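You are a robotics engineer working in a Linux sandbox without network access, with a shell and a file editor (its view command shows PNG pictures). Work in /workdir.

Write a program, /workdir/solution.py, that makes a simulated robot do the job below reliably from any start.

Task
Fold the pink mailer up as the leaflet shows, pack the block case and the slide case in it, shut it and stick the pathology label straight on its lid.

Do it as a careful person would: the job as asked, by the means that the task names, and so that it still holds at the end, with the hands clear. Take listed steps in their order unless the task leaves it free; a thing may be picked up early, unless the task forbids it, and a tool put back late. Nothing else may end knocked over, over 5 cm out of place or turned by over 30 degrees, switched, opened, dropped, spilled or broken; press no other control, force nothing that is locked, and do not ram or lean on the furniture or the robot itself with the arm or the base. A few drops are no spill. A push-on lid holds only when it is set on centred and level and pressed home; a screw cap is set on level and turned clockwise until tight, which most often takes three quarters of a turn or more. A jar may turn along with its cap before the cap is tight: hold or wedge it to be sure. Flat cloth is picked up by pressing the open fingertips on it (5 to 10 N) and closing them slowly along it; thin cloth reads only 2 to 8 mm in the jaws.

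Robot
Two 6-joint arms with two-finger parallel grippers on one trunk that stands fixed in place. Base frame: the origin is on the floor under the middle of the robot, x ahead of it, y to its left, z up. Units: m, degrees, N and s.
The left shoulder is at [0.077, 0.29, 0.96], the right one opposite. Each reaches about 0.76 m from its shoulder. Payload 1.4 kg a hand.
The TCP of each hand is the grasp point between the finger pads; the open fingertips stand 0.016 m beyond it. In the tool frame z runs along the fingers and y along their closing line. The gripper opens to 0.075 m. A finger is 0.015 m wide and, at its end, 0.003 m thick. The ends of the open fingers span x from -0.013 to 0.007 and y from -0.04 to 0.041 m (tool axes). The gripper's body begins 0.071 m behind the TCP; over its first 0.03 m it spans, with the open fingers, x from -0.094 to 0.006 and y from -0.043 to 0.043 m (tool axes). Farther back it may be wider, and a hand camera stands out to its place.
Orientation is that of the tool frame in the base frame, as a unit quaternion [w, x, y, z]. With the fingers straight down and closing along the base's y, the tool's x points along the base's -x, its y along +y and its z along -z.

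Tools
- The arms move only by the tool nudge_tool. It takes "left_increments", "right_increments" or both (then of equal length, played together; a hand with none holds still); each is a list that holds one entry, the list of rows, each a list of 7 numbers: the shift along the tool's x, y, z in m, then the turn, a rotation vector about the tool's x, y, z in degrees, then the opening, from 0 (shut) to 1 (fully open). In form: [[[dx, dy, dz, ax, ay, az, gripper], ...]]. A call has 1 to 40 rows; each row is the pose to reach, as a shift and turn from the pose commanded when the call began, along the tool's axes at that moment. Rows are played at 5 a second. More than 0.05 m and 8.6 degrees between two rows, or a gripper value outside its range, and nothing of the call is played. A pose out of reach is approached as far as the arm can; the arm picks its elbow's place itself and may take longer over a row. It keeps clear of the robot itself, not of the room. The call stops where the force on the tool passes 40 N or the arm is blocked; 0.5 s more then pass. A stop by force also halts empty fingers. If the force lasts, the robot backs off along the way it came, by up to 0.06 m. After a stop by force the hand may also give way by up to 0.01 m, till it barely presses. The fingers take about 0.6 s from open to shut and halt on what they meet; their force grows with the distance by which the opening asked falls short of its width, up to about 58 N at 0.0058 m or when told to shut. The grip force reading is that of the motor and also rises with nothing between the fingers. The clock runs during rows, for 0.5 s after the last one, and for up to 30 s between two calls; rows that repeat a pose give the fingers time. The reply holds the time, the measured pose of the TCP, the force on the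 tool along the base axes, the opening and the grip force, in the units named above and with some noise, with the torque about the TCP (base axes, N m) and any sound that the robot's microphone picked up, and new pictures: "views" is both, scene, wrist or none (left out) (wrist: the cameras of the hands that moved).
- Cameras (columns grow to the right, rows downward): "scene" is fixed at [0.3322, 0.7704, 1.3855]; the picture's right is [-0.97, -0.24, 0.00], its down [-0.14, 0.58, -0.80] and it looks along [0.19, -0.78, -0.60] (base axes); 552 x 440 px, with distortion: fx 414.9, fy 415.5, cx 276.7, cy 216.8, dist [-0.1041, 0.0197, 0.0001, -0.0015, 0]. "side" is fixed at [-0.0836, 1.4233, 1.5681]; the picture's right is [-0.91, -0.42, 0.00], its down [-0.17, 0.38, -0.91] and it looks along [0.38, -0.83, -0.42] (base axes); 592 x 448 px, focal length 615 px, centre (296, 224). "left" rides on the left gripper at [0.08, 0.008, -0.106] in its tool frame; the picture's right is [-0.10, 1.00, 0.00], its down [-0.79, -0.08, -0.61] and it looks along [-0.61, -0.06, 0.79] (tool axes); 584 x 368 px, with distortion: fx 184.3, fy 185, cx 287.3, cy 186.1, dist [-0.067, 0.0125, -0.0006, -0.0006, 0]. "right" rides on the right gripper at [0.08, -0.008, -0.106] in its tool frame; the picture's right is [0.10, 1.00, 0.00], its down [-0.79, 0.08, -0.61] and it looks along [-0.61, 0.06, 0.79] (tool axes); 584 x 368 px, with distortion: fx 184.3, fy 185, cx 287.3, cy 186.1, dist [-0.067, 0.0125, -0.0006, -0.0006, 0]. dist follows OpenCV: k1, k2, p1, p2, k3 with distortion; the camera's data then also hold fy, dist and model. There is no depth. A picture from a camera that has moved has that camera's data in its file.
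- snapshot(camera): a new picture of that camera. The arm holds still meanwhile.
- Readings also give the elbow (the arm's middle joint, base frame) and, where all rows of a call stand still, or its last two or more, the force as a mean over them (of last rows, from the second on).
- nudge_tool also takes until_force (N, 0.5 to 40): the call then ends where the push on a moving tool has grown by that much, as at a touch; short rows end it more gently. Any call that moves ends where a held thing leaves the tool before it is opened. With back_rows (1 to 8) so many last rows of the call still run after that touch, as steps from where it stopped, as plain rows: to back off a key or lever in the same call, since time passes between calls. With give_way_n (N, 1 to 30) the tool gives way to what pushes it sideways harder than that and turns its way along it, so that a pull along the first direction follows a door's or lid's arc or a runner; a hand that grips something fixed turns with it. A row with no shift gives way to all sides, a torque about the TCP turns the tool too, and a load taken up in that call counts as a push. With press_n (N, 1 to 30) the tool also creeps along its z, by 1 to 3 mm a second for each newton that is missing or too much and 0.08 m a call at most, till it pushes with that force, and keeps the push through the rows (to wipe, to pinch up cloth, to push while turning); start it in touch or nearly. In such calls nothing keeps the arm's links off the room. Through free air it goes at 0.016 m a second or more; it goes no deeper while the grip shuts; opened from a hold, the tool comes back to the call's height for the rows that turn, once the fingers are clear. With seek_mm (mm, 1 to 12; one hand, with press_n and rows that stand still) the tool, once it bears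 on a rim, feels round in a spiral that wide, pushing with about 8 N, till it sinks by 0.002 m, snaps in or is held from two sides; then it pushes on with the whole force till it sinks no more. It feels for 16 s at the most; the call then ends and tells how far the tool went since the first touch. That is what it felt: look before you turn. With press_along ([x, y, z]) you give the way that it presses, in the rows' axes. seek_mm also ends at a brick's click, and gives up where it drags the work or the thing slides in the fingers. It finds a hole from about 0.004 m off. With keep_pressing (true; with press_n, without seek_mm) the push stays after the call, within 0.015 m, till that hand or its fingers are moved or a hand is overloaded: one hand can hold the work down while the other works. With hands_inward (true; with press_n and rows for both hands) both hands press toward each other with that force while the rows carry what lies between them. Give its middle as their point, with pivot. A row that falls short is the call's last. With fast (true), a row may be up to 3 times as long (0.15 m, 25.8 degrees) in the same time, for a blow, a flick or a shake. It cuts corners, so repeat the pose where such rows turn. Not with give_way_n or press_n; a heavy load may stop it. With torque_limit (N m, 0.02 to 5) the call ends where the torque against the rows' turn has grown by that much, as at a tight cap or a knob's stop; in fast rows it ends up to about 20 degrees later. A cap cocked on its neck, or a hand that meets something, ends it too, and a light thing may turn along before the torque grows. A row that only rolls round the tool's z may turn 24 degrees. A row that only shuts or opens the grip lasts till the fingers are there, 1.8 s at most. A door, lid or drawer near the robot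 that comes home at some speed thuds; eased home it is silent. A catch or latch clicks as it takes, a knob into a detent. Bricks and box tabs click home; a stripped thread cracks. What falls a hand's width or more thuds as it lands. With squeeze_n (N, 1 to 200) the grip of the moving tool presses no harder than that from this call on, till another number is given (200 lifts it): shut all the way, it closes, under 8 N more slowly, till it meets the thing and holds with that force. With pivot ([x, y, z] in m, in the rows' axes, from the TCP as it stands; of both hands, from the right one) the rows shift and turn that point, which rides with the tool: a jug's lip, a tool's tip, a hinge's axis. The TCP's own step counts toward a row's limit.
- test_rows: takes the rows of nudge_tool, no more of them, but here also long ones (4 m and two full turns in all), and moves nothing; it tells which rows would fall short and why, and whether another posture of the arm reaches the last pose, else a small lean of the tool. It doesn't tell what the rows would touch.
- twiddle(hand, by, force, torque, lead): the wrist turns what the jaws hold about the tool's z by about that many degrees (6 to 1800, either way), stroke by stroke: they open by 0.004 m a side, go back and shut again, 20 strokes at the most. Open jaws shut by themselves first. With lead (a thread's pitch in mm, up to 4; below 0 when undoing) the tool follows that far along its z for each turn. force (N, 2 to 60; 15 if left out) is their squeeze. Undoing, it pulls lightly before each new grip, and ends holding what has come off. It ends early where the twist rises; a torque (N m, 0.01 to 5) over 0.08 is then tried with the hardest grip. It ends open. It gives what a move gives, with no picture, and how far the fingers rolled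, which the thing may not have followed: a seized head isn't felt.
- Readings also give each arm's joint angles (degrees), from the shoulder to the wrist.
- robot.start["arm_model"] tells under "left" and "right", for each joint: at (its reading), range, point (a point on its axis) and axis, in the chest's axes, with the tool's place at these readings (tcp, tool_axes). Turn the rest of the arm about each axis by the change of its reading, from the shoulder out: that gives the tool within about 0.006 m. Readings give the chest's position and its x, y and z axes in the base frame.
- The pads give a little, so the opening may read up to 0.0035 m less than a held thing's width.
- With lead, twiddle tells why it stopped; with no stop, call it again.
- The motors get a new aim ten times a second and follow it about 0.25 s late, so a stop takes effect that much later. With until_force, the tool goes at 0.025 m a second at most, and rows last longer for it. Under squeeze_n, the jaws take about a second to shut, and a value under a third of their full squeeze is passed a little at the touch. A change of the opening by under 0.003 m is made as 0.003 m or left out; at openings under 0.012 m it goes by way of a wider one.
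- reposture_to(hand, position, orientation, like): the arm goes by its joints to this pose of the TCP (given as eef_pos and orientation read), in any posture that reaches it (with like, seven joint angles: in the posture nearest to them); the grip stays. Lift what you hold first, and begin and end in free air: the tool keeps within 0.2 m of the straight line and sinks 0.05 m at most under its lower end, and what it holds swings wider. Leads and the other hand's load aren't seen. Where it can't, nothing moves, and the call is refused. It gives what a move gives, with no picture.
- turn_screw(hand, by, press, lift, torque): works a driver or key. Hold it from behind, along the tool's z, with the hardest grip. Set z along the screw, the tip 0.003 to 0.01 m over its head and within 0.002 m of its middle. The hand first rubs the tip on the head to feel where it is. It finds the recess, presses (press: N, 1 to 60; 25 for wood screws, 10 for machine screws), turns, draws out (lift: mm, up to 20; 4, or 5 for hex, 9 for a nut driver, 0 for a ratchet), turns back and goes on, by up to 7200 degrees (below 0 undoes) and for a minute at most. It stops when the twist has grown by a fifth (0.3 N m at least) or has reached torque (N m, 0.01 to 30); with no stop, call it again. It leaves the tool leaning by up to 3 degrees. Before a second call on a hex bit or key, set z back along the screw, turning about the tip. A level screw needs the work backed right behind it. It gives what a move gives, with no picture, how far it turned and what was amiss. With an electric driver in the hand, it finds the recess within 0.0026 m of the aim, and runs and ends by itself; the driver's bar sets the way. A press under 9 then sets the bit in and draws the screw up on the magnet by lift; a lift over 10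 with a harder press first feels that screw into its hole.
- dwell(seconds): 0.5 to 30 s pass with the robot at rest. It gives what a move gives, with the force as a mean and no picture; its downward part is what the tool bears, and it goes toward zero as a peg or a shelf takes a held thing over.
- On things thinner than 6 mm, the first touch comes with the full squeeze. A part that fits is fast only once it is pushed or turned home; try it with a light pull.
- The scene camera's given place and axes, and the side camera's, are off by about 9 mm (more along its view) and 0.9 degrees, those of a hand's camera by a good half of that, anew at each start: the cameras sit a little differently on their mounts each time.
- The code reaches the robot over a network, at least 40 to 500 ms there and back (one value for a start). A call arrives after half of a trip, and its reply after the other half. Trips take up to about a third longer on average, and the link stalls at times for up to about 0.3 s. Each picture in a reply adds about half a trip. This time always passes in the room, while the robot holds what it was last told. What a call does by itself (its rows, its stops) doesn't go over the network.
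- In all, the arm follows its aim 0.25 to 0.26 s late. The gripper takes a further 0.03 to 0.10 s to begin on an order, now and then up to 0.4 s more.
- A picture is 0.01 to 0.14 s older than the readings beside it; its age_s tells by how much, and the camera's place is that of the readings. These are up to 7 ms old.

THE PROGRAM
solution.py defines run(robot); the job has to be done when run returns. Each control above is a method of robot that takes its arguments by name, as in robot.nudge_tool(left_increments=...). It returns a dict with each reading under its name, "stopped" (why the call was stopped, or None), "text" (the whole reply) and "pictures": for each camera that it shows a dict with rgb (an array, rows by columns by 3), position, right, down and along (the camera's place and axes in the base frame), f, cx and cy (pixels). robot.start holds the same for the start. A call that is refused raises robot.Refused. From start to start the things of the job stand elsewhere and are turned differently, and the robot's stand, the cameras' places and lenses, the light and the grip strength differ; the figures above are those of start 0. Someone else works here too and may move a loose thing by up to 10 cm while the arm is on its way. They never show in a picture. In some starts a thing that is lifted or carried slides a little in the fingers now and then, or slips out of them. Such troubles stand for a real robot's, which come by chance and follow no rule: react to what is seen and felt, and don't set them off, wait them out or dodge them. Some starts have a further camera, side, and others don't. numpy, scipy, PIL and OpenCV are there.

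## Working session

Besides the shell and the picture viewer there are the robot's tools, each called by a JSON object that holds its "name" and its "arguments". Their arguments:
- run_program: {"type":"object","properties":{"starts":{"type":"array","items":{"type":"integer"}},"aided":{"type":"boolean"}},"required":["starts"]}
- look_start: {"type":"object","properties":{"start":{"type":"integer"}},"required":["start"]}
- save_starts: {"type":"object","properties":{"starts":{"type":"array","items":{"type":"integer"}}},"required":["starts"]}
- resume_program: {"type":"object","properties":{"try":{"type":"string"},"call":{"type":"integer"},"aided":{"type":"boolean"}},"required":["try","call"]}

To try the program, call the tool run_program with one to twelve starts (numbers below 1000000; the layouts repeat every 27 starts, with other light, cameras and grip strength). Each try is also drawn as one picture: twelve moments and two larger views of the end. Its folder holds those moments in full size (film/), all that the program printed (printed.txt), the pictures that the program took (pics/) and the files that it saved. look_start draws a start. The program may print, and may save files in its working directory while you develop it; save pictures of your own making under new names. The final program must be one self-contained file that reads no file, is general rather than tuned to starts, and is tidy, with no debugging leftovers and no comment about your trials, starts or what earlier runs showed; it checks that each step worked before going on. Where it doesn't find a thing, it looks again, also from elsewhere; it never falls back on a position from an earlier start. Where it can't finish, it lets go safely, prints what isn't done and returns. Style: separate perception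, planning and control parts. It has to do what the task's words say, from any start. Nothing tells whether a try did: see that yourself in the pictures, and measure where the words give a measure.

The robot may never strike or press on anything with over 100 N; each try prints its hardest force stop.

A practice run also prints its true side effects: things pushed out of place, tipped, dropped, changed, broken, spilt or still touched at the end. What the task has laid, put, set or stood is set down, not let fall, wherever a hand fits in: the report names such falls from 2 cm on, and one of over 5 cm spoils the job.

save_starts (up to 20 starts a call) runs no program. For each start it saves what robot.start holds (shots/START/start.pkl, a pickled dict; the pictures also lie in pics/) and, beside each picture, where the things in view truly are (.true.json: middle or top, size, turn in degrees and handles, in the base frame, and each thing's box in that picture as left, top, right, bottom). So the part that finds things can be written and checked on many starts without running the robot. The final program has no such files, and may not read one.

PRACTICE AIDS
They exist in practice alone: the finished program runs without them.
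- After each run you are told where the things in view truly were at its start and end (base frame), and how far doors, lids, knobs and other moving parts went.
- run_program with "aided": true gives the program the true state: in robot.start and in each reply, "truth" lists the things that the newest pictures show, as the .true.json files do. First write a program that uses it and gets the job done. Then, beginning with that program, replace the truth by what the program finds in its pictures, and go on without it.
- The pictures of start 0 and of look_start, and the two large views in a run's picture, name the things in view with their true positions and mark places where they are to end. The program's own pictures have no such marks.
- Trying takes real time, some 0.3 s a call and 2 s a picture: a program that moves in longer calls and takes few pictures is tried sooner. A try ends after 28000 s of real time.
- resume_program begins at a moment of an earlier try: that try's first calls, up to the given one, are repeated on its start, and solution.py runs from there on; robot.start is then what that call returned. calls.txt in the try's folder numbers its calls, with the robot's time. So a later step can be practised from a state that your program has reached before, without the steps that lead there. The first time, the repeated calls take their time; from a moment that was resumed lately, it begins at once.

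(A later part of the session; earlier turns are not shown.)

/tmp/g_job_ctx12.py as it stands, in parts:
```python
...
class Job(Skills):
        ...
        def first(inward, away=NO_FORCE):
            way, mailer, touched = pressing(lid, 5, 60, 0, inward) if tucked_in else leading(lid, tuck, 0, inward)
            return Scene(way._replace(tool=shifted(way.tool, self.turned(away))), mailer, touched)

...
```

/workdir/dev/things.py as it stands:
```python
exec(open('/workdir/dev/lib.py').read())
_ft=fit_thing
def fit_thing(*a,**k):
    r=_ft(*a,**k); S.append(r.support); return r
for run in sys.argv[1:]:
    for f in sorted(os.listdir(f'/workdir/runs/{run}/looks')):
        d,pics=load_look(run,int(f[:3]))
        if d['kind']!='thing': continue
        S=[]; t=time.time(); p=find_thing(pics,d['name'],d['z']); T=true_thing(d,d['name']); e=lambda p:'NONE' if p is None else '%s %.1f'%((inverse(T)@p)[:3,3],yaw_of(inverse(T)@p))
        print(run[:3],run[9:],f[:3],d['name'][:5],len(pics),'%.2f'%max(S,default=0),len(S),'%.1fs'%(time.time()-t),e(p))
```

View /workdir/v/a.png

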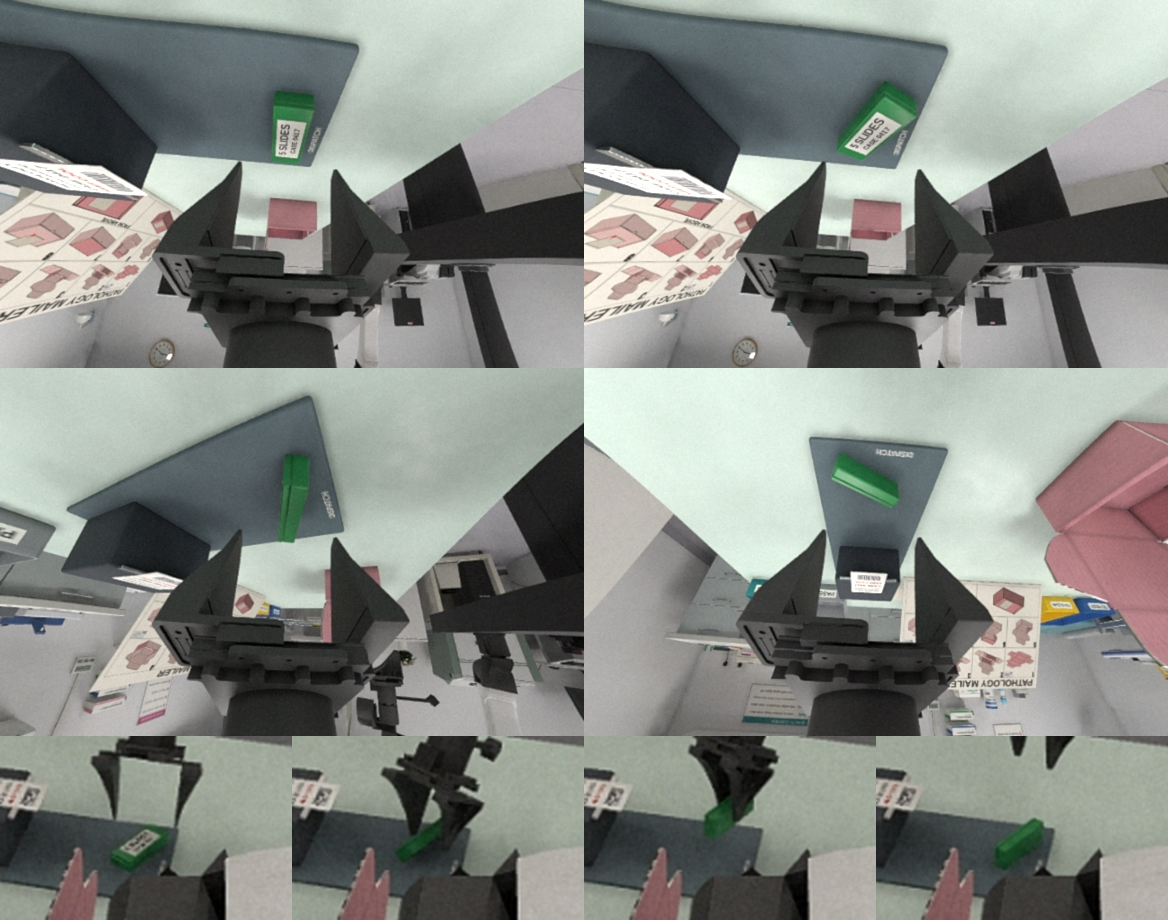

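```bash
cd /workdir
grep -n "^def \|^class " src/d_see.py; sed -n '/^def thing_/,/^class Table/p' src/d_see.py | head -150; grep -n "SIZES\|HEIGHTS\|PLACES\|CASES\|CLEARLY" src/a_geom.py src/d_see.py src/e_plan.py | head -30
```

```text
21:def ramp(values, low, high):
25:def tints(rgb):
31:def pink(rgb):
36:def yellow(rgb):
41:def green(rgb):
46:def white(rgb):
51:def table_top(rgb):
59:class Sheet:
83:def rectangle(length, width):
94:def mailer_faces(mailer, skip=()):
105:def block_faces(length, width, height):
116:def thing_faces(name, place):
120:def first_hits(faces, eye, rays):
131:def camera_pose(data):
136:class Camera:
170:class Picture:
272:def descend(misses, weights, values, spread, scale, steps=2):
290:def fit(pictures, make, spread, colour, radii, slack=0.0):
313:def moved(place, values):
318:def find_mailer(pictures, mailer, reach, swing):
337:def fit_mailer(pictures, mailer, spreads, radii, skip=(), slack=0.0):
348:def track_mailer(pictures, mailer, unsure):
375:def fit_thing(pictures, name, place, tilt=0.1):
389:def patches(mask):
398:def enclosure(outline, z):
408:def find_thing(pictures, name, z):
423:def lies_in(picture, name, mailer):
431:class Table:
454:class Eyes(dict):
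def thing_faces(name, place):
    return [face._replace(frame=place @ face.frame) for face in THING_FACES[name]]


def first_hits(faces, eye, rays):
    """After how many of its lengths each ray meets a face."""
    nearest = np.full(len(rays), np.inf)
    for frame, sheet, _ in faces:
        start, directions = (eye - frame[:3, 3]) @ frame[:3, :3], rays @ frame[:3, :3]
        along = (sheet.thickness / 2 - start[2]) / (directions[:, 2] + 1e-12)
        met = (along > 0) & (along < nearest) & sheet.covers(start[:2] + along[:, None] * directions[:, :2])
        nearest[met] = along[met]
    return nearest


def camera_pose(data):
    return pose(Rotation.from_matrix(np.column_stack([data['right'], data['down'], data['along']])).as_matrix(),
                np.multiply(data['position'], 1000))


class Camera:
    """A hand's camera: its lens, its colour cast and its place on the hand."""

    def __init__(self, arm, reply):
        data = reply['pictures'][arm.hand]
        self.arm, self.focal = arm, data['f']
        self.given = inverse(read_tool(reply, arm.hand)) @ camera_pose(data)
        self.error = np.zeros(6)
        lens = np.array([[data['f'], 0, data['cx'] - 0.5], [0, data.get('fy', data['f']), data['cy'] - 0.5], [0, 0, 1]])
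        plain = np.array([[self.focal, 0, CANVAS[0] / 2], [0, self.focal, CANVAS[1] / 2], [0, 0, 1]])
        self.maps = cv2.initUndistortRectifyMap(lens, np.array(data.get('dist', np.zeros(5)), float), None, plain,
                                                tuple(map(int, CANVAS)), cv2.CV_32FC1)
        self.outside = self.straighten(np.ones(data['rgb'].shape[:2])) < 0.99
        self.gains = None

    def balanced(self, rgb, eye):
        """A picture freed of the cast that the table shows in the camera's first picture."""
        if self.gains is None:
            pixels = self.project(eye, np.array(list(product(range(300, 700, 8), range(-350, 400, 8), [TABLE]))))
            colours = rgb[tuple(pixels[((pixels >= 0) & (pixels < CANVAS)).all(1)].astype(int).T[::-1])]
            colours = colours[colours.mean(1) > 0.75 * np.percentile(colours.mean(1), 90)]
            red = tints(colours)[1]
            self.gains = np.float32(TABLE_COLOUR / np.median(colours[red < np.percentile(red, 10) + 0.05], 0))
        return rgb * self.gains

    def straighten(self, image):
        return cv2.remap(np.asarray(image, np.float32), *self.maps, cv2.INTER_LINEAR)

    def project(self, eye, points):
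        """Pixels of points, for a pose of the camera. Points behind it land far outside the picture."""
        local = (points - eye[:3, 3]) @ eye[:3, :3]
        return np.where(local[..., 2:] > 10, self.focal * local[..., :2] / np.maximum(local[..., 2:], 10) + CANVAS / 2, -999)


class Picture:
    """A picture without distortion or colour cast, and the arm's posture in which it was taken."""

    def __init__(self, camera, data, arms):
        arm = camera.arm
        self.camera, self.hand = camera, arm.hand
        self.joints = solve(arm.hand, camera_pose(data) @ inverse(camera.given))
        self.jitter = np.zeros(6)
        self.rgb = camera.balanced(cv2.GaussianBlur(camera.straighten(data['rgb']), (0, 0), 0.6), self.eye())
        self.soft = cv2.GaussianBlur(self.rgb, (0, 0), 1.2)
        points = np.vstack([apply(each.tool, hand_cloud(each.width)) for each in arms.values()])
        depths = (points - self.eye()[:3, 3]) @ self.eye()[:3, 2]
        hands = np.zeros(CANVAS[::-1], np.uint8)
        for pixel, depth in zip(camera.project(self.eye(), points).astype(int), depths):
            if depth > 30:
                cv2.circle(hands, tuple(map(int, pixel)), int(camera.focal * (8 if camera.error.any() else 16) / depth), 1, -1)
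        brightness, red, blue = tints(self.soft)
        hands &= (brightness < 110) & (abs(red) < 0.085) & (abs(blue) < 0.06)
        hands = cv2.morphologyEx(hands, cv2.MORPH_OPEN, np.ones((3, 3)))
        self.blocked = cv2.dilate(hands | camera.outside, np.ones((7, 7)), borderValue=1).astype(np.float32)

    def eye(self, jitter=None, offsets=None, error=None):
        """The camera's true pose, as far as it is known."""
        camera = self.camera
        joints = self.joints + (self.jitter if jitter is None else jitter)
        joints = joints + (camera.arm.offsets if offsets is None else offsets)
        return forward(self.hand, joints) @ camera.given @ from_twist(camera.error if error is None else error)

    def sample(self, image, pixels, border=0):
        flat = np.reshape(pixels, (len(pixels), -1, 2)).astype(np.float32)
        values = cv2.remap(image, flat, None, cv2.INTER_LINEAR, borderValue=border)
        return values.reshape(*pixels.shape[:-1], *image.shape[2:])

    def plan_view(self, colour, z):
        """Which cells of the grid have a colour, if all that is seen lay at one height."""
        pixels = self.camera.project(self.eye(), np.dstack([GRID, np.full(GRID.shape[:2], z)]))
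        return np.uint8(self.sample(np.float32(colour(self.soft) * (1 - self.blocked)), pixels) > 0.5)

    def expected_edges(self, faces):
        """The edge points of a thing that nothing hides, and which of them lie on its outline."""
        eye, parts = self.eye(), []
        for index, (frame, sheet, shown) in enumerate(faces):
            local = apply(inverse(frame), eye[:3, 3])
            points = np.c_[sheet.points, np.full(len(shown), sheet.thickness * (local[2] > 0))]
            facing = ramp(abs(unit(local - points)[:, 2]), 0.08, 0.25)
            outward = np.c_[sheet.normals, np.zeros(len(shown))] @ frame[:3, :3].T
            parts.append((np.full(len(shown), index), points, apply(frame, points), outward,
                          np.cross(frame[:3, 2], outward), shown * facing))
        indices, points, places, outward, along, weights = map(np.concatenate, zip(*parts))
        pixels = self.camera.project(eye, places)
        along = self.camera.project(eye, places + along) - pixels
        normals = unit(along[:, ::-1] * (1, -1))
        normals *= np.sign(((self.camera.project(eye, places + outward) - pixels) * normals).sum(1))[:, None]
        weights = weights * np.minimum(np.linalg.norm(along, axis=1), 1)
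        rays = places - outward - eye[:3, 3]
        seen = (weights > 0) & (self.sample(self.blocked, pixels, 1) < 0.5)
        seen[seen] = (1 - first_hits(faces, eye[:3, 3], rays[seen])) * np.linalg.norm(rays[seen], axis=1) < 2.5
        outermost = np.isinf(self.depths(faces, (pixels + 5 * normals)[seen]))
        return Edges(indices[seen], points[seen], pixels[seen], normals[seen], weights[seen]), outermost

    def depths(self, faces, pixels):
        """How far ahead of the camera a thing is at some pixels."""
        eye = self.eye()
        rays = np.c_[(pixels - CANVAS / 2) / self.camera.focal, np.ones(len(pixels))]
        return first_hits(faces, eye[:3, 3], rays @ eye[:3, :3].T)

    def find_edges(self, faces, colour, radius):
        """Move each expected edge point to the best step nearby that has the thing's colour on its inner side.

        Returns the edges and how well each is borne out."""
        edges, outermost = self.expected_edges(faces)
        if not len(edges.faces):
            return edges, edges.weights
        offsets = np.arange(-radius - 2.5, radius + 2.6, 0.5)
        lines = edges.pixels[:, None] + offsets[:, None] * edges.normals[:, None]
        along = edges.normals[:, None, ::-1] * (1.5, -1.5)
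        profiles = sum(self.sample(self.rgb, lines + side * along) for side in (-1, 0, 1)) / 3
        steps = np.linalg.norm((profiles[:, 6:-2] - profiles[:, 2:-6]) @ CONTRAST, axis=2)
        before, step, after = steps[:, :-2], steps[:, 1:-1], steps[:, 2:]
        coloured, offsets = colour(profiles), offsets[5:-5]
        support = (ramp(step / (profiles[:, 1:-9].mean(2) + 20), 0.025, 0.12) * (step >= before) * (step > after)
                   * coloured[:, 1:-9] * (1 - 0.9 * outermost[:, None] * coloured[:, 10:])
                   * (1 - self.sample(self.blocked, lines, 1)[:, 5:-5]))
        merit = support * np.exp(-0.7 * (offsets / radius) ** 2) * step ** 0.15
        best = np.arange(len(merit)), merit.argmax(1)
        shift = offsets[best[1]] + np.clip(((after - before) / (8 * step - 4 * (before + after) + 1e-6))[best], -0.3, 0.3)
        return edges._replace(pixels=edges.pixels + shift[:, None] * edges.normals), support[best]

    def misses(self, edges, faces, eye):
        """By how many pixels a thing's edges miss those found."""
        frames = np.array([face.frame for face in faces])[edges.faces]
        places = np.einsum('nij,nj->ni', frames[:, :3, :3], edges.points) + frames[:, :3, 3]
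        return ((self.camera.project(eye, places) - edges.pixels) * edges.normals).sum(1)

    def agreement(self, faces, colour):
        """A score of how well a thing's edges and outline fit the picture."""
src/a_geom.py:159:CASES = ('block case', 'slide case')
src/a_geom.py:160:SIZES = {'block case': (72, 46, 20), 'slide case': (84, 32, 18), 'label': (60, 85, 0)}
src/a_geom.py:161:HEIGHTS = {'block case': 8, 'slide case': 8, 'label': 83}
src/a_geom.py:162:PLACES = {'block case': (23, 6), 'slide case': (-30, 4), 'label': (20, 2)}
src/d_see.py:11:CLEARLY = 0.45
src/d_see.py:113:THING_FACES = {name: block_faces(*size) for name, size in SIZES.items()}
src/d_see.py:410:    *size, height = SIZES[name]
src/d_see.py:420:    return best.place if best.support > CLEARLY else None
src/d_see.py:425:    z = mailer.place[2, 3] + SIZES[name][2]
src/e_plan.py:228:        half_size = np.divide(SIZES[name], 2)
```

```bash
cd /workdir && sed -n '1,20p;31,58p;105,118p;290,317p;375,430p' src/d_see.py; sed -n '215,262p' src/e_plan.py
```

```text
# ----------------------------------------------------------------------------------------------
# Perception
# ----------------------------------------------------------------------------------------------

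CANVAS = np.array([640, 400])
CONTRAST = np.array([[1 / 3, 1.5, 0], [1 / 3, -1.5, -1], [1 / 3, 0, 1]], np.float32)
TABLE_COLOUR = np.array([172, 186, 176])
OFFSET_SPREAD = np.array([0.6, 0.6, 0.8, 2.5, 2.5, 2.5])
MOUNT_SPREAD = np.array([4, 4, 4, 0.35, 0.35, 0.35])
JOINT_SLACK = np.array([0.08, 0.1, 0.1, 0.15, 0.15, 0.15])
CLEARLY = 0.45
CELL = 2.0
GRID = np.dstack(np.meshgrid(np.arange(150, 880, CELL), np.arange(-520, 660, CELL), indexing='ij'))

# A flat piece of a thing: its pose, its shape and which of its edge points can be told in a picture.
Face = namedtuple('Face', 'frame sheet shown')
# Points of a thing's edges (by face, and in that face's frame) and where a picture shows them.
Edges = namedtuple('Edges', 'faces points pixels normals weights')


def pink(rgb):
    _, red, blue = tints(rgb)
    return ramp(red, 0.05, 0.1) * ramp(blue, -0.2, -0.1)


def yellow(rgb):
    _, red, blue = tints(rgb)
    return ramp(red, -0.04, 0.02) * ramp(blue, -0.15, -0.35)


def green(rgb):
    _, red, blue = tints(rgb)
    return ramp(np.maximum(red, blue), -0.05, -0.085)


def white(rgb):
    brightness, red, blue = tints(rgb)
    return ramp(brightness, 90, 130) * ramp(red, 0.1, 0.06) * ramp(red, -0.025, -0.01) * ramp(blue, -0.2, -0.1)


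def table_top(rgb):
    brightness, red, blue = tints(rgb)
    return (brightness > 80) & (-0.08 < red) & (red + blue < -0.032) & (-0.08 < blue) & (blue < 0) & (red < -0.012)


COLOURS = {'block case': yellow, 'slide case': green, 'label': white}


def block_faces(length, width, height):
    parts = [(pose(position=height * Z), rectangle(length, width))]
    for sign in (-1, 1) if height else ():
        parts += [(pose(turn(X, 90), (0, sign * width / 2, height / 2)), rectangle(length, height)),
                  (pose(turn(Y, 90), (sign * length / 2, 0, height / 2)), rectangle(height, width))]
    return [Face(frame, sheet, np.ones(len(sheet.points))) for frame, sheet in parts]


THING_FACES = {name: block_faces(*size) for name, size in SIZES.items()}


def thing_faces(name, place):
    return [face._replace(frame=place @ face.frame) for face in THING_FACES[name]]

def fit(pictures, make, spread, colour, radii, slack=0.0):
    """Fit a thing's edges to pictures. make gives its faces for some values near zero."""
    count = len(spread)
    spread = np.r_[spread, np.tile(JOINT_SLACK + slack, len(pictures))]
    values = np.r_[np.zeros(count), np.ravel([picture.jitter for picture in pictures])]

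    def misses(values):
        faces, jitters = make(values[:count]), values[count:].reshape(-1, 6)
        return np.concatenate([picture.misses(each, faces, picture.eye(jitter))
                               for picture, each, jitter in zip(pictures, edges, jitters)])

    for radius in radii:
        faces = make(values[:count])
        edges, supports = zip(*(picture.find_edges(faces, colour, radius) for picture in pictures))
        expected = sum(each.weights.sum() for each in edges)
        edges = [each._replace(weights=each.weights * support) for each, support in zip(edges, supports)]
        weights = np.concatenate([each.weights for each in edges])
        values = descend(misses, weights, values, spread, 0.3 + radius / 5, 1)
        for picture, jitter in zip(pictures, values[count:].reshape(-1, 6)):
            picture.jitter = jitter
    return Fit(values[:count], weights @ (abs(misses(values)) < 1.2) / (expected + 10), edges)


def moved(place, values):
    """A pose shifted by the first three values, then turned about the vertical by the fourth."""
    return pose(turn(Z, values[3]) @ place[:3, :3], place[:3, 3] + values[:3])


def fit_thing(pictures, name, place, tilt=0.1):
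    """A case's or the label's pose near a rough one, and how well the pictures bear it out."""
    def changed(values):
        return moved(place, values) @ from_twist(np.r_[0, 0, 0, values[4:], 0])

    def colour(rgb):
        return np.maximum(COLOURS[name](rgb), white(rgb))

    result = fit(pictures, lambda values: thing_faces(name, changed(values)), (12, 12, 3, 8, tilt, tilt), colour, (9, 7, 5, 3, 2, 2))
    for picture in pictures:
        picture.jitter = np.zeros(6)
    return Sighting(changed(result.values), result.support)


def patches(mask):
    """The outlines of a plan view's parts: of the broad ones, of those with wide gaps, and of thin frames."""
    for closed, opened in ((5, 9), (33, 9), (9, 3)):
        solid = cv2.morphologyEx(mask, cv2.MORPH_CLOSE, np.ones((closed, closed)))
        solid = cv2.morphologyEx(solid, cv2.MORPH_OPEN, cv2.getStructuringElement(cv2.MORPH_ELLIPSE, (opened, opened)))
        for contour in cv2.findContours(solid, cv2.RETR_EXTERNAL, cv2.CHAIN_APPROX_SIMPLE)[0]:
            yield GRID[0, 0] + CELL * contour[:, 0, ::-1]


def enclosure(outline, z):
    """The pose, length and width of the tightest rectangle round an outline."""
    def turned(yaw):
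        return outline @ turn(Z, yaw)[:2, :2]

    yaw = min(range(-90, 90), key=lambda yaw: np.ptp(turned(yaw), axis=0) @ (1, 1.02))
    middle = turn(Z, yaw)[:2, :2] @ (turned(yaw).min(0) + turned(yaw).max(0)) / 2
    return flat_pose(*middle, yaw, z), np.ptp(turned(yaw), axis=0)


def find_thing(pictures, name, z):
    """A case's or the label's pose, wherever it stands at about some height, or None."""
    *size, height = SIZES[name]
    guesses = []
    for picture in pictures:
        for outline in patches(picture.plan_view(COLOURS[name], z + height / 2)):
            place, extent = enclosure(outline, z)
            guesses += [(abs(extent[::order] - size).sum(), flat_pose(*place[:2, 3], wrap(yaw_of(place) + spin + 90, 180) - 90, z), picture)
                        for order, spin in ((1, 0), (-1, 90))]
    guesses = sorted((guess for guess in guesses if guess[0] < 24 + 1.5 * height), key=lambda guess: guess[0])
    best = max((fit_thing([picture], name, place) for _, place, picture in guesses[:10]),
               key=lambda sighting: sighting.support, default=Sighting(None, 0))
    return best.place if best.support > CLEARLY else None


def lies_in(picture, name, mailer):
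    """Whether a picture shows a case on the box's floor."""
    z = mailer.place[2, 3] + SIZES[name][2]
    spots = GRID[picture.plan_view(COLOURS[name], z) > 0]
    local = apply(inverse(mailer.place), np.pad(spots, ((0, 0), (0, 1))))
    return (abs(local[:, :2]) < (78, 52)).all(1).sum() * CELL ** 2 > 250


        return min(room, tree.query(self.cloud, distance_upper_bound=60)[0].min() - 8, 50)


class Planner:
    """Judges poses and finds ways through free air."""

    def __init__(self, arms):
        self.arms = arms
        self.obstacles = {}
        self.caution = 0

    def avoid(self, name, place):
        """Keep the hands off a case, or off the label and the feeder under it."""
        half_size = np.divide(SIZES[name], 2)
        self.obstacles[name] = shifted(place, half_size[2] * Z), half_size
        if name == 'label':
            self.obstacles['feeder'] = place @ pose(position=(0, 40, -37)), np.array([50, 55, 37])

    def stance(self, hand):
        arm = self.arms[hand]
        return Stance(arm, arm.goal, arm.gap, arm.force)

    def rooms(self, stance, mailer, other, touching):
        if stance.joint_room < -6:
            return [stance.joint_room - 20]
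        cloud, fingers = stance.cloud, 2 * len(FINGER_CLOUD)
        rooms = [3 * stance.joint_room, off_trunk(stance.hand, stance.command),
                 mailer.distance(stance.centres[-7:]) - 20, stance.room_beside(other or self.stance(OTHER[stance.hand]))]
        if touching is None:
            rooms += [cloud[:, 2].min() - mailer.place[2, 3], mailer.distance(cloud)]
        else:
            rooms += [cloud[fingers:, 2].min() - mailer.place[2, 3], mailer.distance(cloud[fingers:]),
                      2 * mailer.distance(cloud[:fingers][SHANK], touching) + 3]
        return rooms + [(abs(apply(inverse(place), cloud)) - half_size).max(1).min()
                        for place, half_size in self.obstacles.values()]

    def room(self, stance, mailer, other=None, touching=None):
        """The least room around a hand, in mm. The fingers may touch the panels named."""
        return min(self.rooms(stance, mailer, other, touching))

    def trial(self, hand, scenes):
        """The room in each scene of some work, with the other hand where it is."""
        for way, mailer, touched in scenes:
            yield self.room(Stance(self.arms[hand], *way[:3]), mailer, None, touched)

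    def choose(self, options, trial, enough=14):
        """The first option with room enough in all that trial yields for it, else the roomiest."""
        most, best = -np.inf, None
```

```bash
cd /workdir && ls runs/070_start17 | grep -v "ck_"; grep -rl "let fall" runs/*/*.txt 2>/dev/null | head; grep -n "Sighting\|fit_thing\|find_thing\|thing_faces\|things\b\|\.avoid\|lies_in\|\.note(" src/*.py dev/fake.py dev/things.py dev/feas*.py | grep -v "^src/d_see.py.*def " | cut -c1-190
```

```text
calls.txt
film
film.png
log.txt
looks
pics
printed.txt
solution.py
src/a_geom.py:158:# The other things: their sizes, how high over the table they wait, and their places in the mailer's frame.
src/d_see.py:287:Sighting = namedtuple('Sighting', 'place support')
src/d_see.py:383:    result = fit(pictures, lambda values: thing_faces(name, changed(values)), (12, 12, 3, 8, tilt, tilt), colour, (9, 7, 5, 3, 2, 2))
src/d_see.py:386:    return Sighting(changed(result.values), result.support)
src/d_see.py:418:    best = max((fit_thing([picture], name, place) for _, place, picture in guesses[:10]),
src/d_see.py:419:               key=lambda sighting: sighting.support, default=Sighting(None, 0))
src/e_plan.py:111:    """The first stop on a way that slides and turns the blank to a target, clear of other things."""
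src/f_skills.py:15:    """What the hands and cameras can do, and what is known of the things."""
src/f_skills.py:23:        self.things = {}
src/f_skills.py:87:        """Find the blank, the free room on the table and the other things."""
src/f_skills.py:100:            self.note(name, find_thing(self.survey_pictures, name, self.mailer.place[2, 3] + HEIGHTS[name]))
src/f_skills.py:113:            self.things[name] = place
src/f_skills.py:114:            self.planner.avoid(name, place)
src/f_skills.py:138:        targets = [place[:3, 3] for key, place in self.things.items() if key == name]
src/f_skills.py:142:            place = find_thing(self.eyes.take(hand), name, z)
src/f_skills.py:144:                self.note(name, place)
src/f_skills.py:150:        place = self.things[name] if name in self.things else self.spot(name)
src/g_job.py:299:            seen = fit_thing(self.eyes.take(hand), name, arm.tool @ inverse(held))
src/g_job.py:324:            if lies_in(*self.eyes.take(hand), name, self.mailer):
src/g_job.py:435:        if fit_thing(self.eyes.take(hand), 'label', label).support < CLEARLY + 0.1:
src/g_job.py:498:            seen = fit_thing(self.eyes.take(hand), 'label', place, tilt)
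src/g_job.py:512:                if name not in self.things:
src/g_job.py:555:        """Do a step; if it goes wrong, let go and see how things stand."""
src/h.py:18:        s.r=robot; s.start=robot.start; signal.alarm(300); s.Refused=robot.Refused; s.n=0; s.truth={}; s.angles=dict.fromkeys(CREASES,0.); s.fresh=set(); s.time=0; s.note(robot.s
src/h.py:31:            signal.alarm(1500); r=f(**k); s.n+=1; s.note(r); signal.alarm(300)
src/h.py:108:@wrapm(None,'find_thing')
src/h.py:112:@wrapm(None,'fit_thing')
src/h.py:115:    if 'find_thing' not in caller(): log(' HELD#%s'%dump('held',pictures,name=name,place=place,seen=p.place),name,'%.2f'%p.support,rel(p.place,place))
src/h.py:117:@wrapm(None,'lies_in')
src/h.py:127:    return dict(n=SPY.n,arms={h:job.arms[h].__dict__ for h in HANDS},mailer=(job.mailer.place,job.mailer.angles),table=job.table.__dict__,things=job.things,done=job.done,obstacl
src/h.py:140:    job.mailer=Mailer(*d['mailer']); job.table=Table.__new__(Table); job.table.__dict__=d['table']; job.things=d['things']; job.done=d['done']; job.planner.obstacles=d['obstacle
dev/fake.py:7:T={t['name']:t for c in ('side','scene','left','right') if os.path.exists(f'/workdir/shots/{N}/pics/000_{c}.true.json') for t in json.load(open(f'/workdir/shots/{N}/pics/000_{c
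dev/fake.py:23:G.update(find_mailer=lambda p,m,*a:m,track_mailer=lambda p,m,u:m,find_thing=_find,fit_thing=lambda p,n,pl,*a:Sighting(pl,1-('take_label' in G['caller']())),lies_in=lambda *a:T
dev/things.py:2:_ft=fit_thing
dev/things.py:3:def fit_thing(*a,**k):
dev/things.py:9:        S=[]; t=time.time(); p=find_thing(pics,d['name'],d['z']); T=true_thing(d,d['name']); e=lambda p:'NONE' if p is None else '%s %.1f'%((inverse(T)@p)[:3,3],yaw_of(invers
dev/feas.py:16:        s.arms=NAS(); s.planner=Planner(s.arms); s.mailer=Mailer(place).folded(angles); s.things={}; s.done=set(); s.least=99; s.eyes=s
dev/feas.py:26:    def spot(s,name,hand='right'): return s.things[name]
dev/feas.py:29:fit_thing=lambda p,n,pl,*a:Sighting(pl,1)
dev/feas.py:37:    j.things={'block case':flat_pose(520,-230,-90,748),'slide case':flat_pose(450,-230,-90,748),'label':flat_pose(620,-230,-90,823)}
```

```bash
cd /workdir && cat src/h.py | sed -n 1,150p | cut -c1-220
```

```text
# ---------------- development harness ----------------
import pickle, os, sys, copy, signal, time, traceback
def _alarm(*a): raise SystemExit('WATCHDOG')
signal.signal(signal.SIGALRM,_alarm)
np.set_printoptions(precision=1, suppress=True, linewidth=170)
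TRUTH_NAME={n:'pink mailer '+{'front':'front wall','back':'back wall','tuck':'tuck flap'}.get(n,n.replace('outer','outer wall').replace('inner','inner wall').replace(' top',' wall top').replace(' wing',' lid wing')) for 
SHORT={n:{'front':'F','back':'B','lid':'Lid','tuck':'Tk'}.get(n,''.join(w[0] for w in n.split()).upper()) for n in CREASES}
LOG=open('log.txt','w',buffering=1); SPY=JOB=None; STOP_AT=None; TWEAK={}
def log(*a): print(*a,file=LOG)
def vec(v,f='%.1f'): return '['+' '.join(f%x for x in v)+']'
def angs(a,fresh=None): return ' '.join('%s=%.0f%s'%(SHORT[n],v,'' if fresh is None or n in fresh else '?') for n,v in a.items() if abs(v)>2.5)
Arm.told=0
class Spy:
    def __init__(s,robot):
        global SPY; SPY=s
        s.r=robot; s.start=robot.start; signal.alarm(300); s.Refused=robot.Refused; s.n=0; s.truth={}; s.angles=dict.fromkeys(CREASES,0.); s.fresh=set(); s.time=0; s.note(robot.start)
        if RESUME: s.start=dict(s.start,pictures={h:robot.snapshot(camera=h)['pictures'][h] for h in HANDS})
    def note(s,r):
        s.time=r.get('time',s.time)
        if 'left_ft_force' in r: s.last=r
        for t in r.get('truth') or ():
            s.truth[t['name']]=t
            for n in CREASES:
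                if t['name']==TRUTH_NAME[n]: s.angles[n]=t['now']; s.fresh.add(n)
    def __getattr__(s,name):
        f=getattr(s.r,name)
        def call(**k):
            if name!='snapshot': s.fresh=set()
            signal.alarm(1500); r=f(**k); s.n+=1; s.note(r); signal.alarm(300)
            if s.n>4000: raise SystemExit('TOO MANY CALLS')
            for l in r['text'].split('\n'):
                if l and (name!='snapshot' or 'heard' in l) and not l.startswith(('left_','right_','chest','time','left joints','right joints','truth')): log('   >>',s.n,l[:160])
            return r
        return call
    def place(s,name='pink mailer'):
        t=s.truth.get('pathology label' if name=='label' else name)
        return t and flat_pose(t['centre'][0]*1e3,t['centre'][1]*1e3,t['yaw'],740 if name=='pink mailer' else t['centre'][2]*1e3-t['size'][2]*500)
    def news(s):
        t=s.truth.get('pink mailer'); old=s.__dict__.setdefault('told',{}); o=[]
        if not t: return ''
        p=np.r_[np.multiply(t['centre'][:2],1e3),t['yaw']*2,t['tilt']*2]
        if abs(p-old.get('p',1e9)).max()>2.5: old['p']=p; o.append('M(%.0f %.0f|%g t%g)'%(*p[:2],t['yaw'],t['tilt']))
        for n in CREASES:
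            if n in s.fresh and abs(s.angles[n]-old.get(n,0))>2.5: old[n]=s.angles[n]; o.append('%s=%.0f'%(SHORT[n],s.angles[n]))
        return ' '.join(o)
    def text(s):
        t=s.truth.get('pink mailer')
        return t and 'M(%.0f %.0f %.0f|%g t%g) '%(*np.multiply(t['centre'],1e3)-(0,0,740),t['yaw'],t['tilt'])+angs(s.angles,s.fresh)
def wrapm(cls,name):
    def deco(g):
        if cls is None: f=globals()[name]; globals()[name]=lambda *a,**k:g(f,*a,**k)
        else: f=getattr(cls,name); setattr(cls,name,lambda *a,**k:g(f,*a,**k))
    return deco
def caller():
    return '<'.join([f.name for f in traceback.extract_stack()[::-1] if f.name[0] not in '<_' and f.name not in('caller','move','attempt','work','run','call')][:3])
@wrapm(Arms,'move')
def _move(f,A,*a,**k):
    f(A,*a,**k); Bi=inverse(JOB.mailer.place); o=[]
    for h in HANDS:
        if h in k or A[h].force.any() and np.linalg.norm(A[h].tool[:3,3]-A[h].told)>1.5:
            A[h].told=A[h].tool[:3,3]; p=apply(Bi@A[h].tool,TIP); o.append('%s%s e%s F%s w%.1f'%(h[0].upper(),vec(p,'%.0f'),vec(p-apply(Bi@A[h].goal,TIP)),vec(Bi[:3,:3]@A[h].felt,'%.0f'),A[h].width)+(' g%.0f'%A[h].grip i
    who=caller()
    if any(w in who for w in TWEAK.get('peek',())) and not any(w in who for w in ('visit','park','settle')):
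        for c in TWEAK.get('cams',['scene']): A.listen(SPY.snapshot(camera=c))
        o.append('|| '+SPY.news())
        if ('tuck' in who and 'start' not in who or 'shut_lid' in who) and 'let_go' not in who and 'hold' not in who:
            h=[h for h in HANDS if h in k][0]; fr=JOB.mailer.folded({n:SPY.angles[n] for n in ('lid','tuck','back')}).frames(); tips=sorted((apply(A[h].tool,(7,s*A[h].width/2,19)) for s in (1,-1)),key=lambda p:apply(Bi,p
            o.append('a%.0f t%.0f front%s rear%s'%(SPY.angles['lid'],SPY.angles['tuck'],vec(apply(inverse(fr['tuck']),tips[0])[1:]-(214,0),'%.0f'),vec(apply(inverse(fr['lid']),tips[1])[1:]-(214,0),'%.0f')))
    log('  ',SPY.n,who.rsplit('<',1)[0] if who.count('<')>1 else who,*o)
@wrapm(Planner,'rooms')
def _rooms(f,P,*a):
    r=f(P,*a)
    if min(r)<min(getattr(P,'why',[1e9])): P.why=np.round(r)
    return r
@wrapm(Planner,'choose')
def _choose(f,P,options,trial,*a,**k):
    seen=[]
    def t(*o):
        P.why=[1e9]; seen.append([o,None,False])
        for r in trial(*o): seen[-1][1]=P.why; yield r
        seen[-1][2]=True
    try: return f(P,options,t,*a,**k)
    finally:
        pr=lambda o:[x if np.size(x)<4 else '.' for x in o if not hasattr(x,'tool')]
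        if os.environ.get('WHY'):
            for o,w,_ in seen[:40]: log('        ',pr(o),w)
        done=[x for x in seen if x[2]]
        if done: log('   choose %.0f'%min(done[-1][1]),caller(),len(seen),pr(done[-1][0]),done[-1][1])
def rel(a,b): d=inverse(b)@a; return vec(d[:3,3])+'%.1f'%yaw_of(d)
def pack_pic(p): return dict(hand=p.hand,joints=p.joints,slack=JOINT_SLACK,rgb=np.uint8(np.clip(p.rgb+.5,0,255)),blocked=np.packbits(p.blocked>.5),offsets=p.camera.arm.offsets,error=p.camera.error,given=p.camera.given,fo
def dump(kind,pictures,**k):
    if 'FAKE' in globals(): return
    os.makedirs('looks',exist_ok=True); i=len(os.listdir('looks'))
    pickle.dump(dict(kind=kind,n=SPY.n,pics=[pack_pic(p) for p in pictures],truth=SPY.truth,true_angles=SPY.angles,fresh=SPY.fresh,**k),open('looks/%03d.pkl'%i,'wb')); return i
@wrapm(None,'fit')
def _fit(f,*a,**k):
    global LAST_FIT; LAST_FIT=f(*a,**k); return LAST_FIT
LAST_FIT=Fit(0,0,0)
@wrapm(None,'track_mailer')
def _track(f,pictures,mailer,unsure):
    t=time.process_time(); m=f(pictures,mailer,unsure); i=dump('mailer',pictures,place=mailer.place,angles=mailer.angles,unsure=unsure,seen=m and (m.place,m.angles))
    log(' SEE#%s %.2f %.0fs'%(i,LAST_FIT.support,time.process_time()-t),'NONE' if m is None else vec(place_of(m))+' moved'+rel(m.place,mailer.place)+' '+angs(m.angles))
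    if SPY.truth and m:
        d={n:m.angles[n]-SPY.angles[n] for n in SPY.fresh}; log('   true',SPY.text(),'| err',rel(m.place,SPY.place()),'!!' if max(map(abs,d.values()),default=0)>7 else '',angs(d))
    return m
@wrapm(None,'find_thing')
def _thing(f,pictures,name,z):
    p=f(pictures,name,z); i=dump('thing',pictures,name=name,z=z,seen=p); t=SPY.place(name)
    log(' THING#%s'%i,name,'%.2f'%LAST_FIT.support,'NONE' if p is None else vec(p[:3,3])+'%.1f'%yaw_of(p)+(' err'+rel(p,t) if t is not None else '')); return p
@wrapm(None,'fit_thing')
def _fthing(f,pictures,name,place,*a):
    p=f(pictures,name,place,*a)
    if 'find_thing' not in caller(): log(' HELD#%s'%dump('held',pictures,name=name,place=place,seen=p.place),name,'%.2f'%p.support,rel(p.place,place))
    return p
@wrapm(None,'lies_in')
def _lies(f,picture,name,mailer):
    r=f(picture,name,mailer); log(' LIES#%s'%dump('lies',[picture],name=name,place=mailer.place),name,r); return r
@wrapm(Eyes,'calibrate')
def _cal(f,E,pictures,blank):
    m=f(E,pictures,blank); i=dump('cal',pictures,place=blank.place,seen=m and (m.place,m.angles))
    log(' CAL#%s'%i,'%d/%d'%(len(E.series[-1][1]) if m else 0,len(pictures)),'NONE' if m is None else vec(place_of(m))+('err'+rel(m.place,SPY.place()) if SPY.truth else '')+' strain'+vec([abs(p.jitter/JOINT_SLACK).max() 
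@wrapm(Failure,'__init__')
def _fail(f,e,*a): f(e,*a); log(' FAILURE',*a,caller())
def state(job):
    return dict(n=SPY.n,arms={h:job.arms[h].__dict__ for h in HANDS},mailer=(job.mailer.place,job.mailer.angles),table=job.table.__dict__,things=job.things,done=job.done,obstacles=job.planner.obstacles,
        cams={h:(job.eyes[h].error,job.eyes[h].gains,job.eyes[h].given) for h in HANDS},series=len(job.eyes.series),angles=SPY.angles,truth=SPY.truth)
@wrapm(Job,'attempt')
def _attempt(f,job,action,creases):
    name=next(job.steps())[0]
    if STOP_AT and any(w in name for w in STOP_AT) or job.tries[name]>TWEAK.get('tries',99): pickle.dump(state(job),open('ck_%d.pkl'%SPY.n,'wb')); log('== stop at call',SPY.n); raise SystemExit
    log('==',name,'| call',SPY.n,'%.0fs'%SPY.time); pickle.dump(state(job),open('ck_%d.pkl'%SPY.n,'wb'))
    f(job,action,creases)
@wrapm(Job,'__init__')
def _init(f,job,robot):
    global JOB; f(job,robot); JOB=job
def restore(job,path):
    d=pickle.load(open('/workdir/runs/'+path+'.pkl','rb')); SPY.n=TWEAK.get('n',d['n']); SPY.angles=d['angles']; SPY.truth=d['truth']
    job.mailer=Mailer(*d['mailer']); job.table=Table.__new__(Table); job.table.__dict__=d['table']; job.things=d['things']; job.done=d['done']; job.planner.obstacles=d['obstacles']; job.eyes.series=[None]*d['series']; jo
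    for h in HANDS:
        job.arms[h].__dict__.update(d['arms'][h]); job.arms[h].__dict__.update(TWEAK.get(h,{})); job.eyes[h].error,job.eyes[h].gains,job.eyes[h].given=d['cams'][h]
        if 'FAKE' in globals(): FAKE.cmd[h]=job.arms[h].command; FAKE.nudge_tool(**{h+'_increments':[[[0]*6+[job.arms[h].gap/75]]]})
RESUME=None; _run=run
def run(robot):
    if RESUME: wrapm(Job,'__init__')(lambda f,job,r:(f(job,r),restore(job,RESUME))[0])
    try: _run(Spy(robot))
    except SystemExit as e: log('EXIT',e)
    except Exception: log(traceback.format_exc()); print(traceback.format_exc()[-600:])
    log('== end call',SPY.n,'%.0fs'%SPY.time,SPY.text())
```

```bash
cd /workdir && cat dev/ed.py && grep -n "def block_cloud" -A6 src/*.py && grep -n "def yaw_of" -A3 src/a_geom.py && grep -n "^def aim" -A8 src/e_plan.py && grep -n "^def reaching" -A5 src/*.py
```

```text
G='/workdir/src/g_job.py'; F='/workdir/src/f_skills.py'; P='/workdir/src/e_plan.py'; C='/workdir/src/c_ctl.py'; D='/workdir/src/d_see.py'; A='/workdir/src/a_geom.py'; H='/workdir/src/h.py'
def sub(path,old,new,cnt=1):
    s=open(path).read(); assert old in s,(path,old[:70]); open(path,'w').write(s.replace(old,new,cnt))
def between(path,a,b,new):
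    s=open(path).read(); i=s.index(a); j=s.index(b,i); open(path,'w').write(s[:i]+new+s[j:])
src/e_plan.py:59:def block_cloud(size):
src/e_plan.py-60-    """Points all over a block that stands on the origin."""
src/e_plan.py-61-    steps = [np.linspace(-half, half, int(half / 4) + 2) for half in np.divide(size, 2)]
src/e_plan.py-62-    return np.array(list(product(*steps))) + (0, 0, size[2] / 2)
src/e_plan.py-63-
src/e_plan.py-64-
src/e_plan.py-65-def crease_moment(name):
93:def yaw_of(matrix):
94-    return np.degrees(np.arctan2(matrix[1, 0], matrix[0, 0]))
95-
96-
23:def aim(back=0.0, right=0.0, spin=0.0):
24-    """A tool rotation in the mailer's frame: fingers down and closing along x, then spun about
25-    the vertical, then pointed toward the lid and toward the right by so many degrees."""
26-    return turn(Y, -right) @ turn(X, back) @ turn(Z, spin) @ UPRIGHT
27-
28-
29-def facing(hand, back, inward, spin):
30-    """The same in the base frame, mirrored for the left hand."""
31-    return turn(Z, SQUARE) @ aim(back, -SIDES[hand] * inward, SIDES[hand] * spin)
src/e_plan.py:34:def reaching(rotation, point, with_point=TIP):
src/e_plan.py-35-    """The tool's pose that brings a point of the tool to a point in space."""
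src/e_plan.py-36-    return pose(rotation, point - rotation @ with_point)
src/e_plan.py-37-
src/e_plan.py-38-
src/e_plan.py-39-def backed_off(tool, distance):
```

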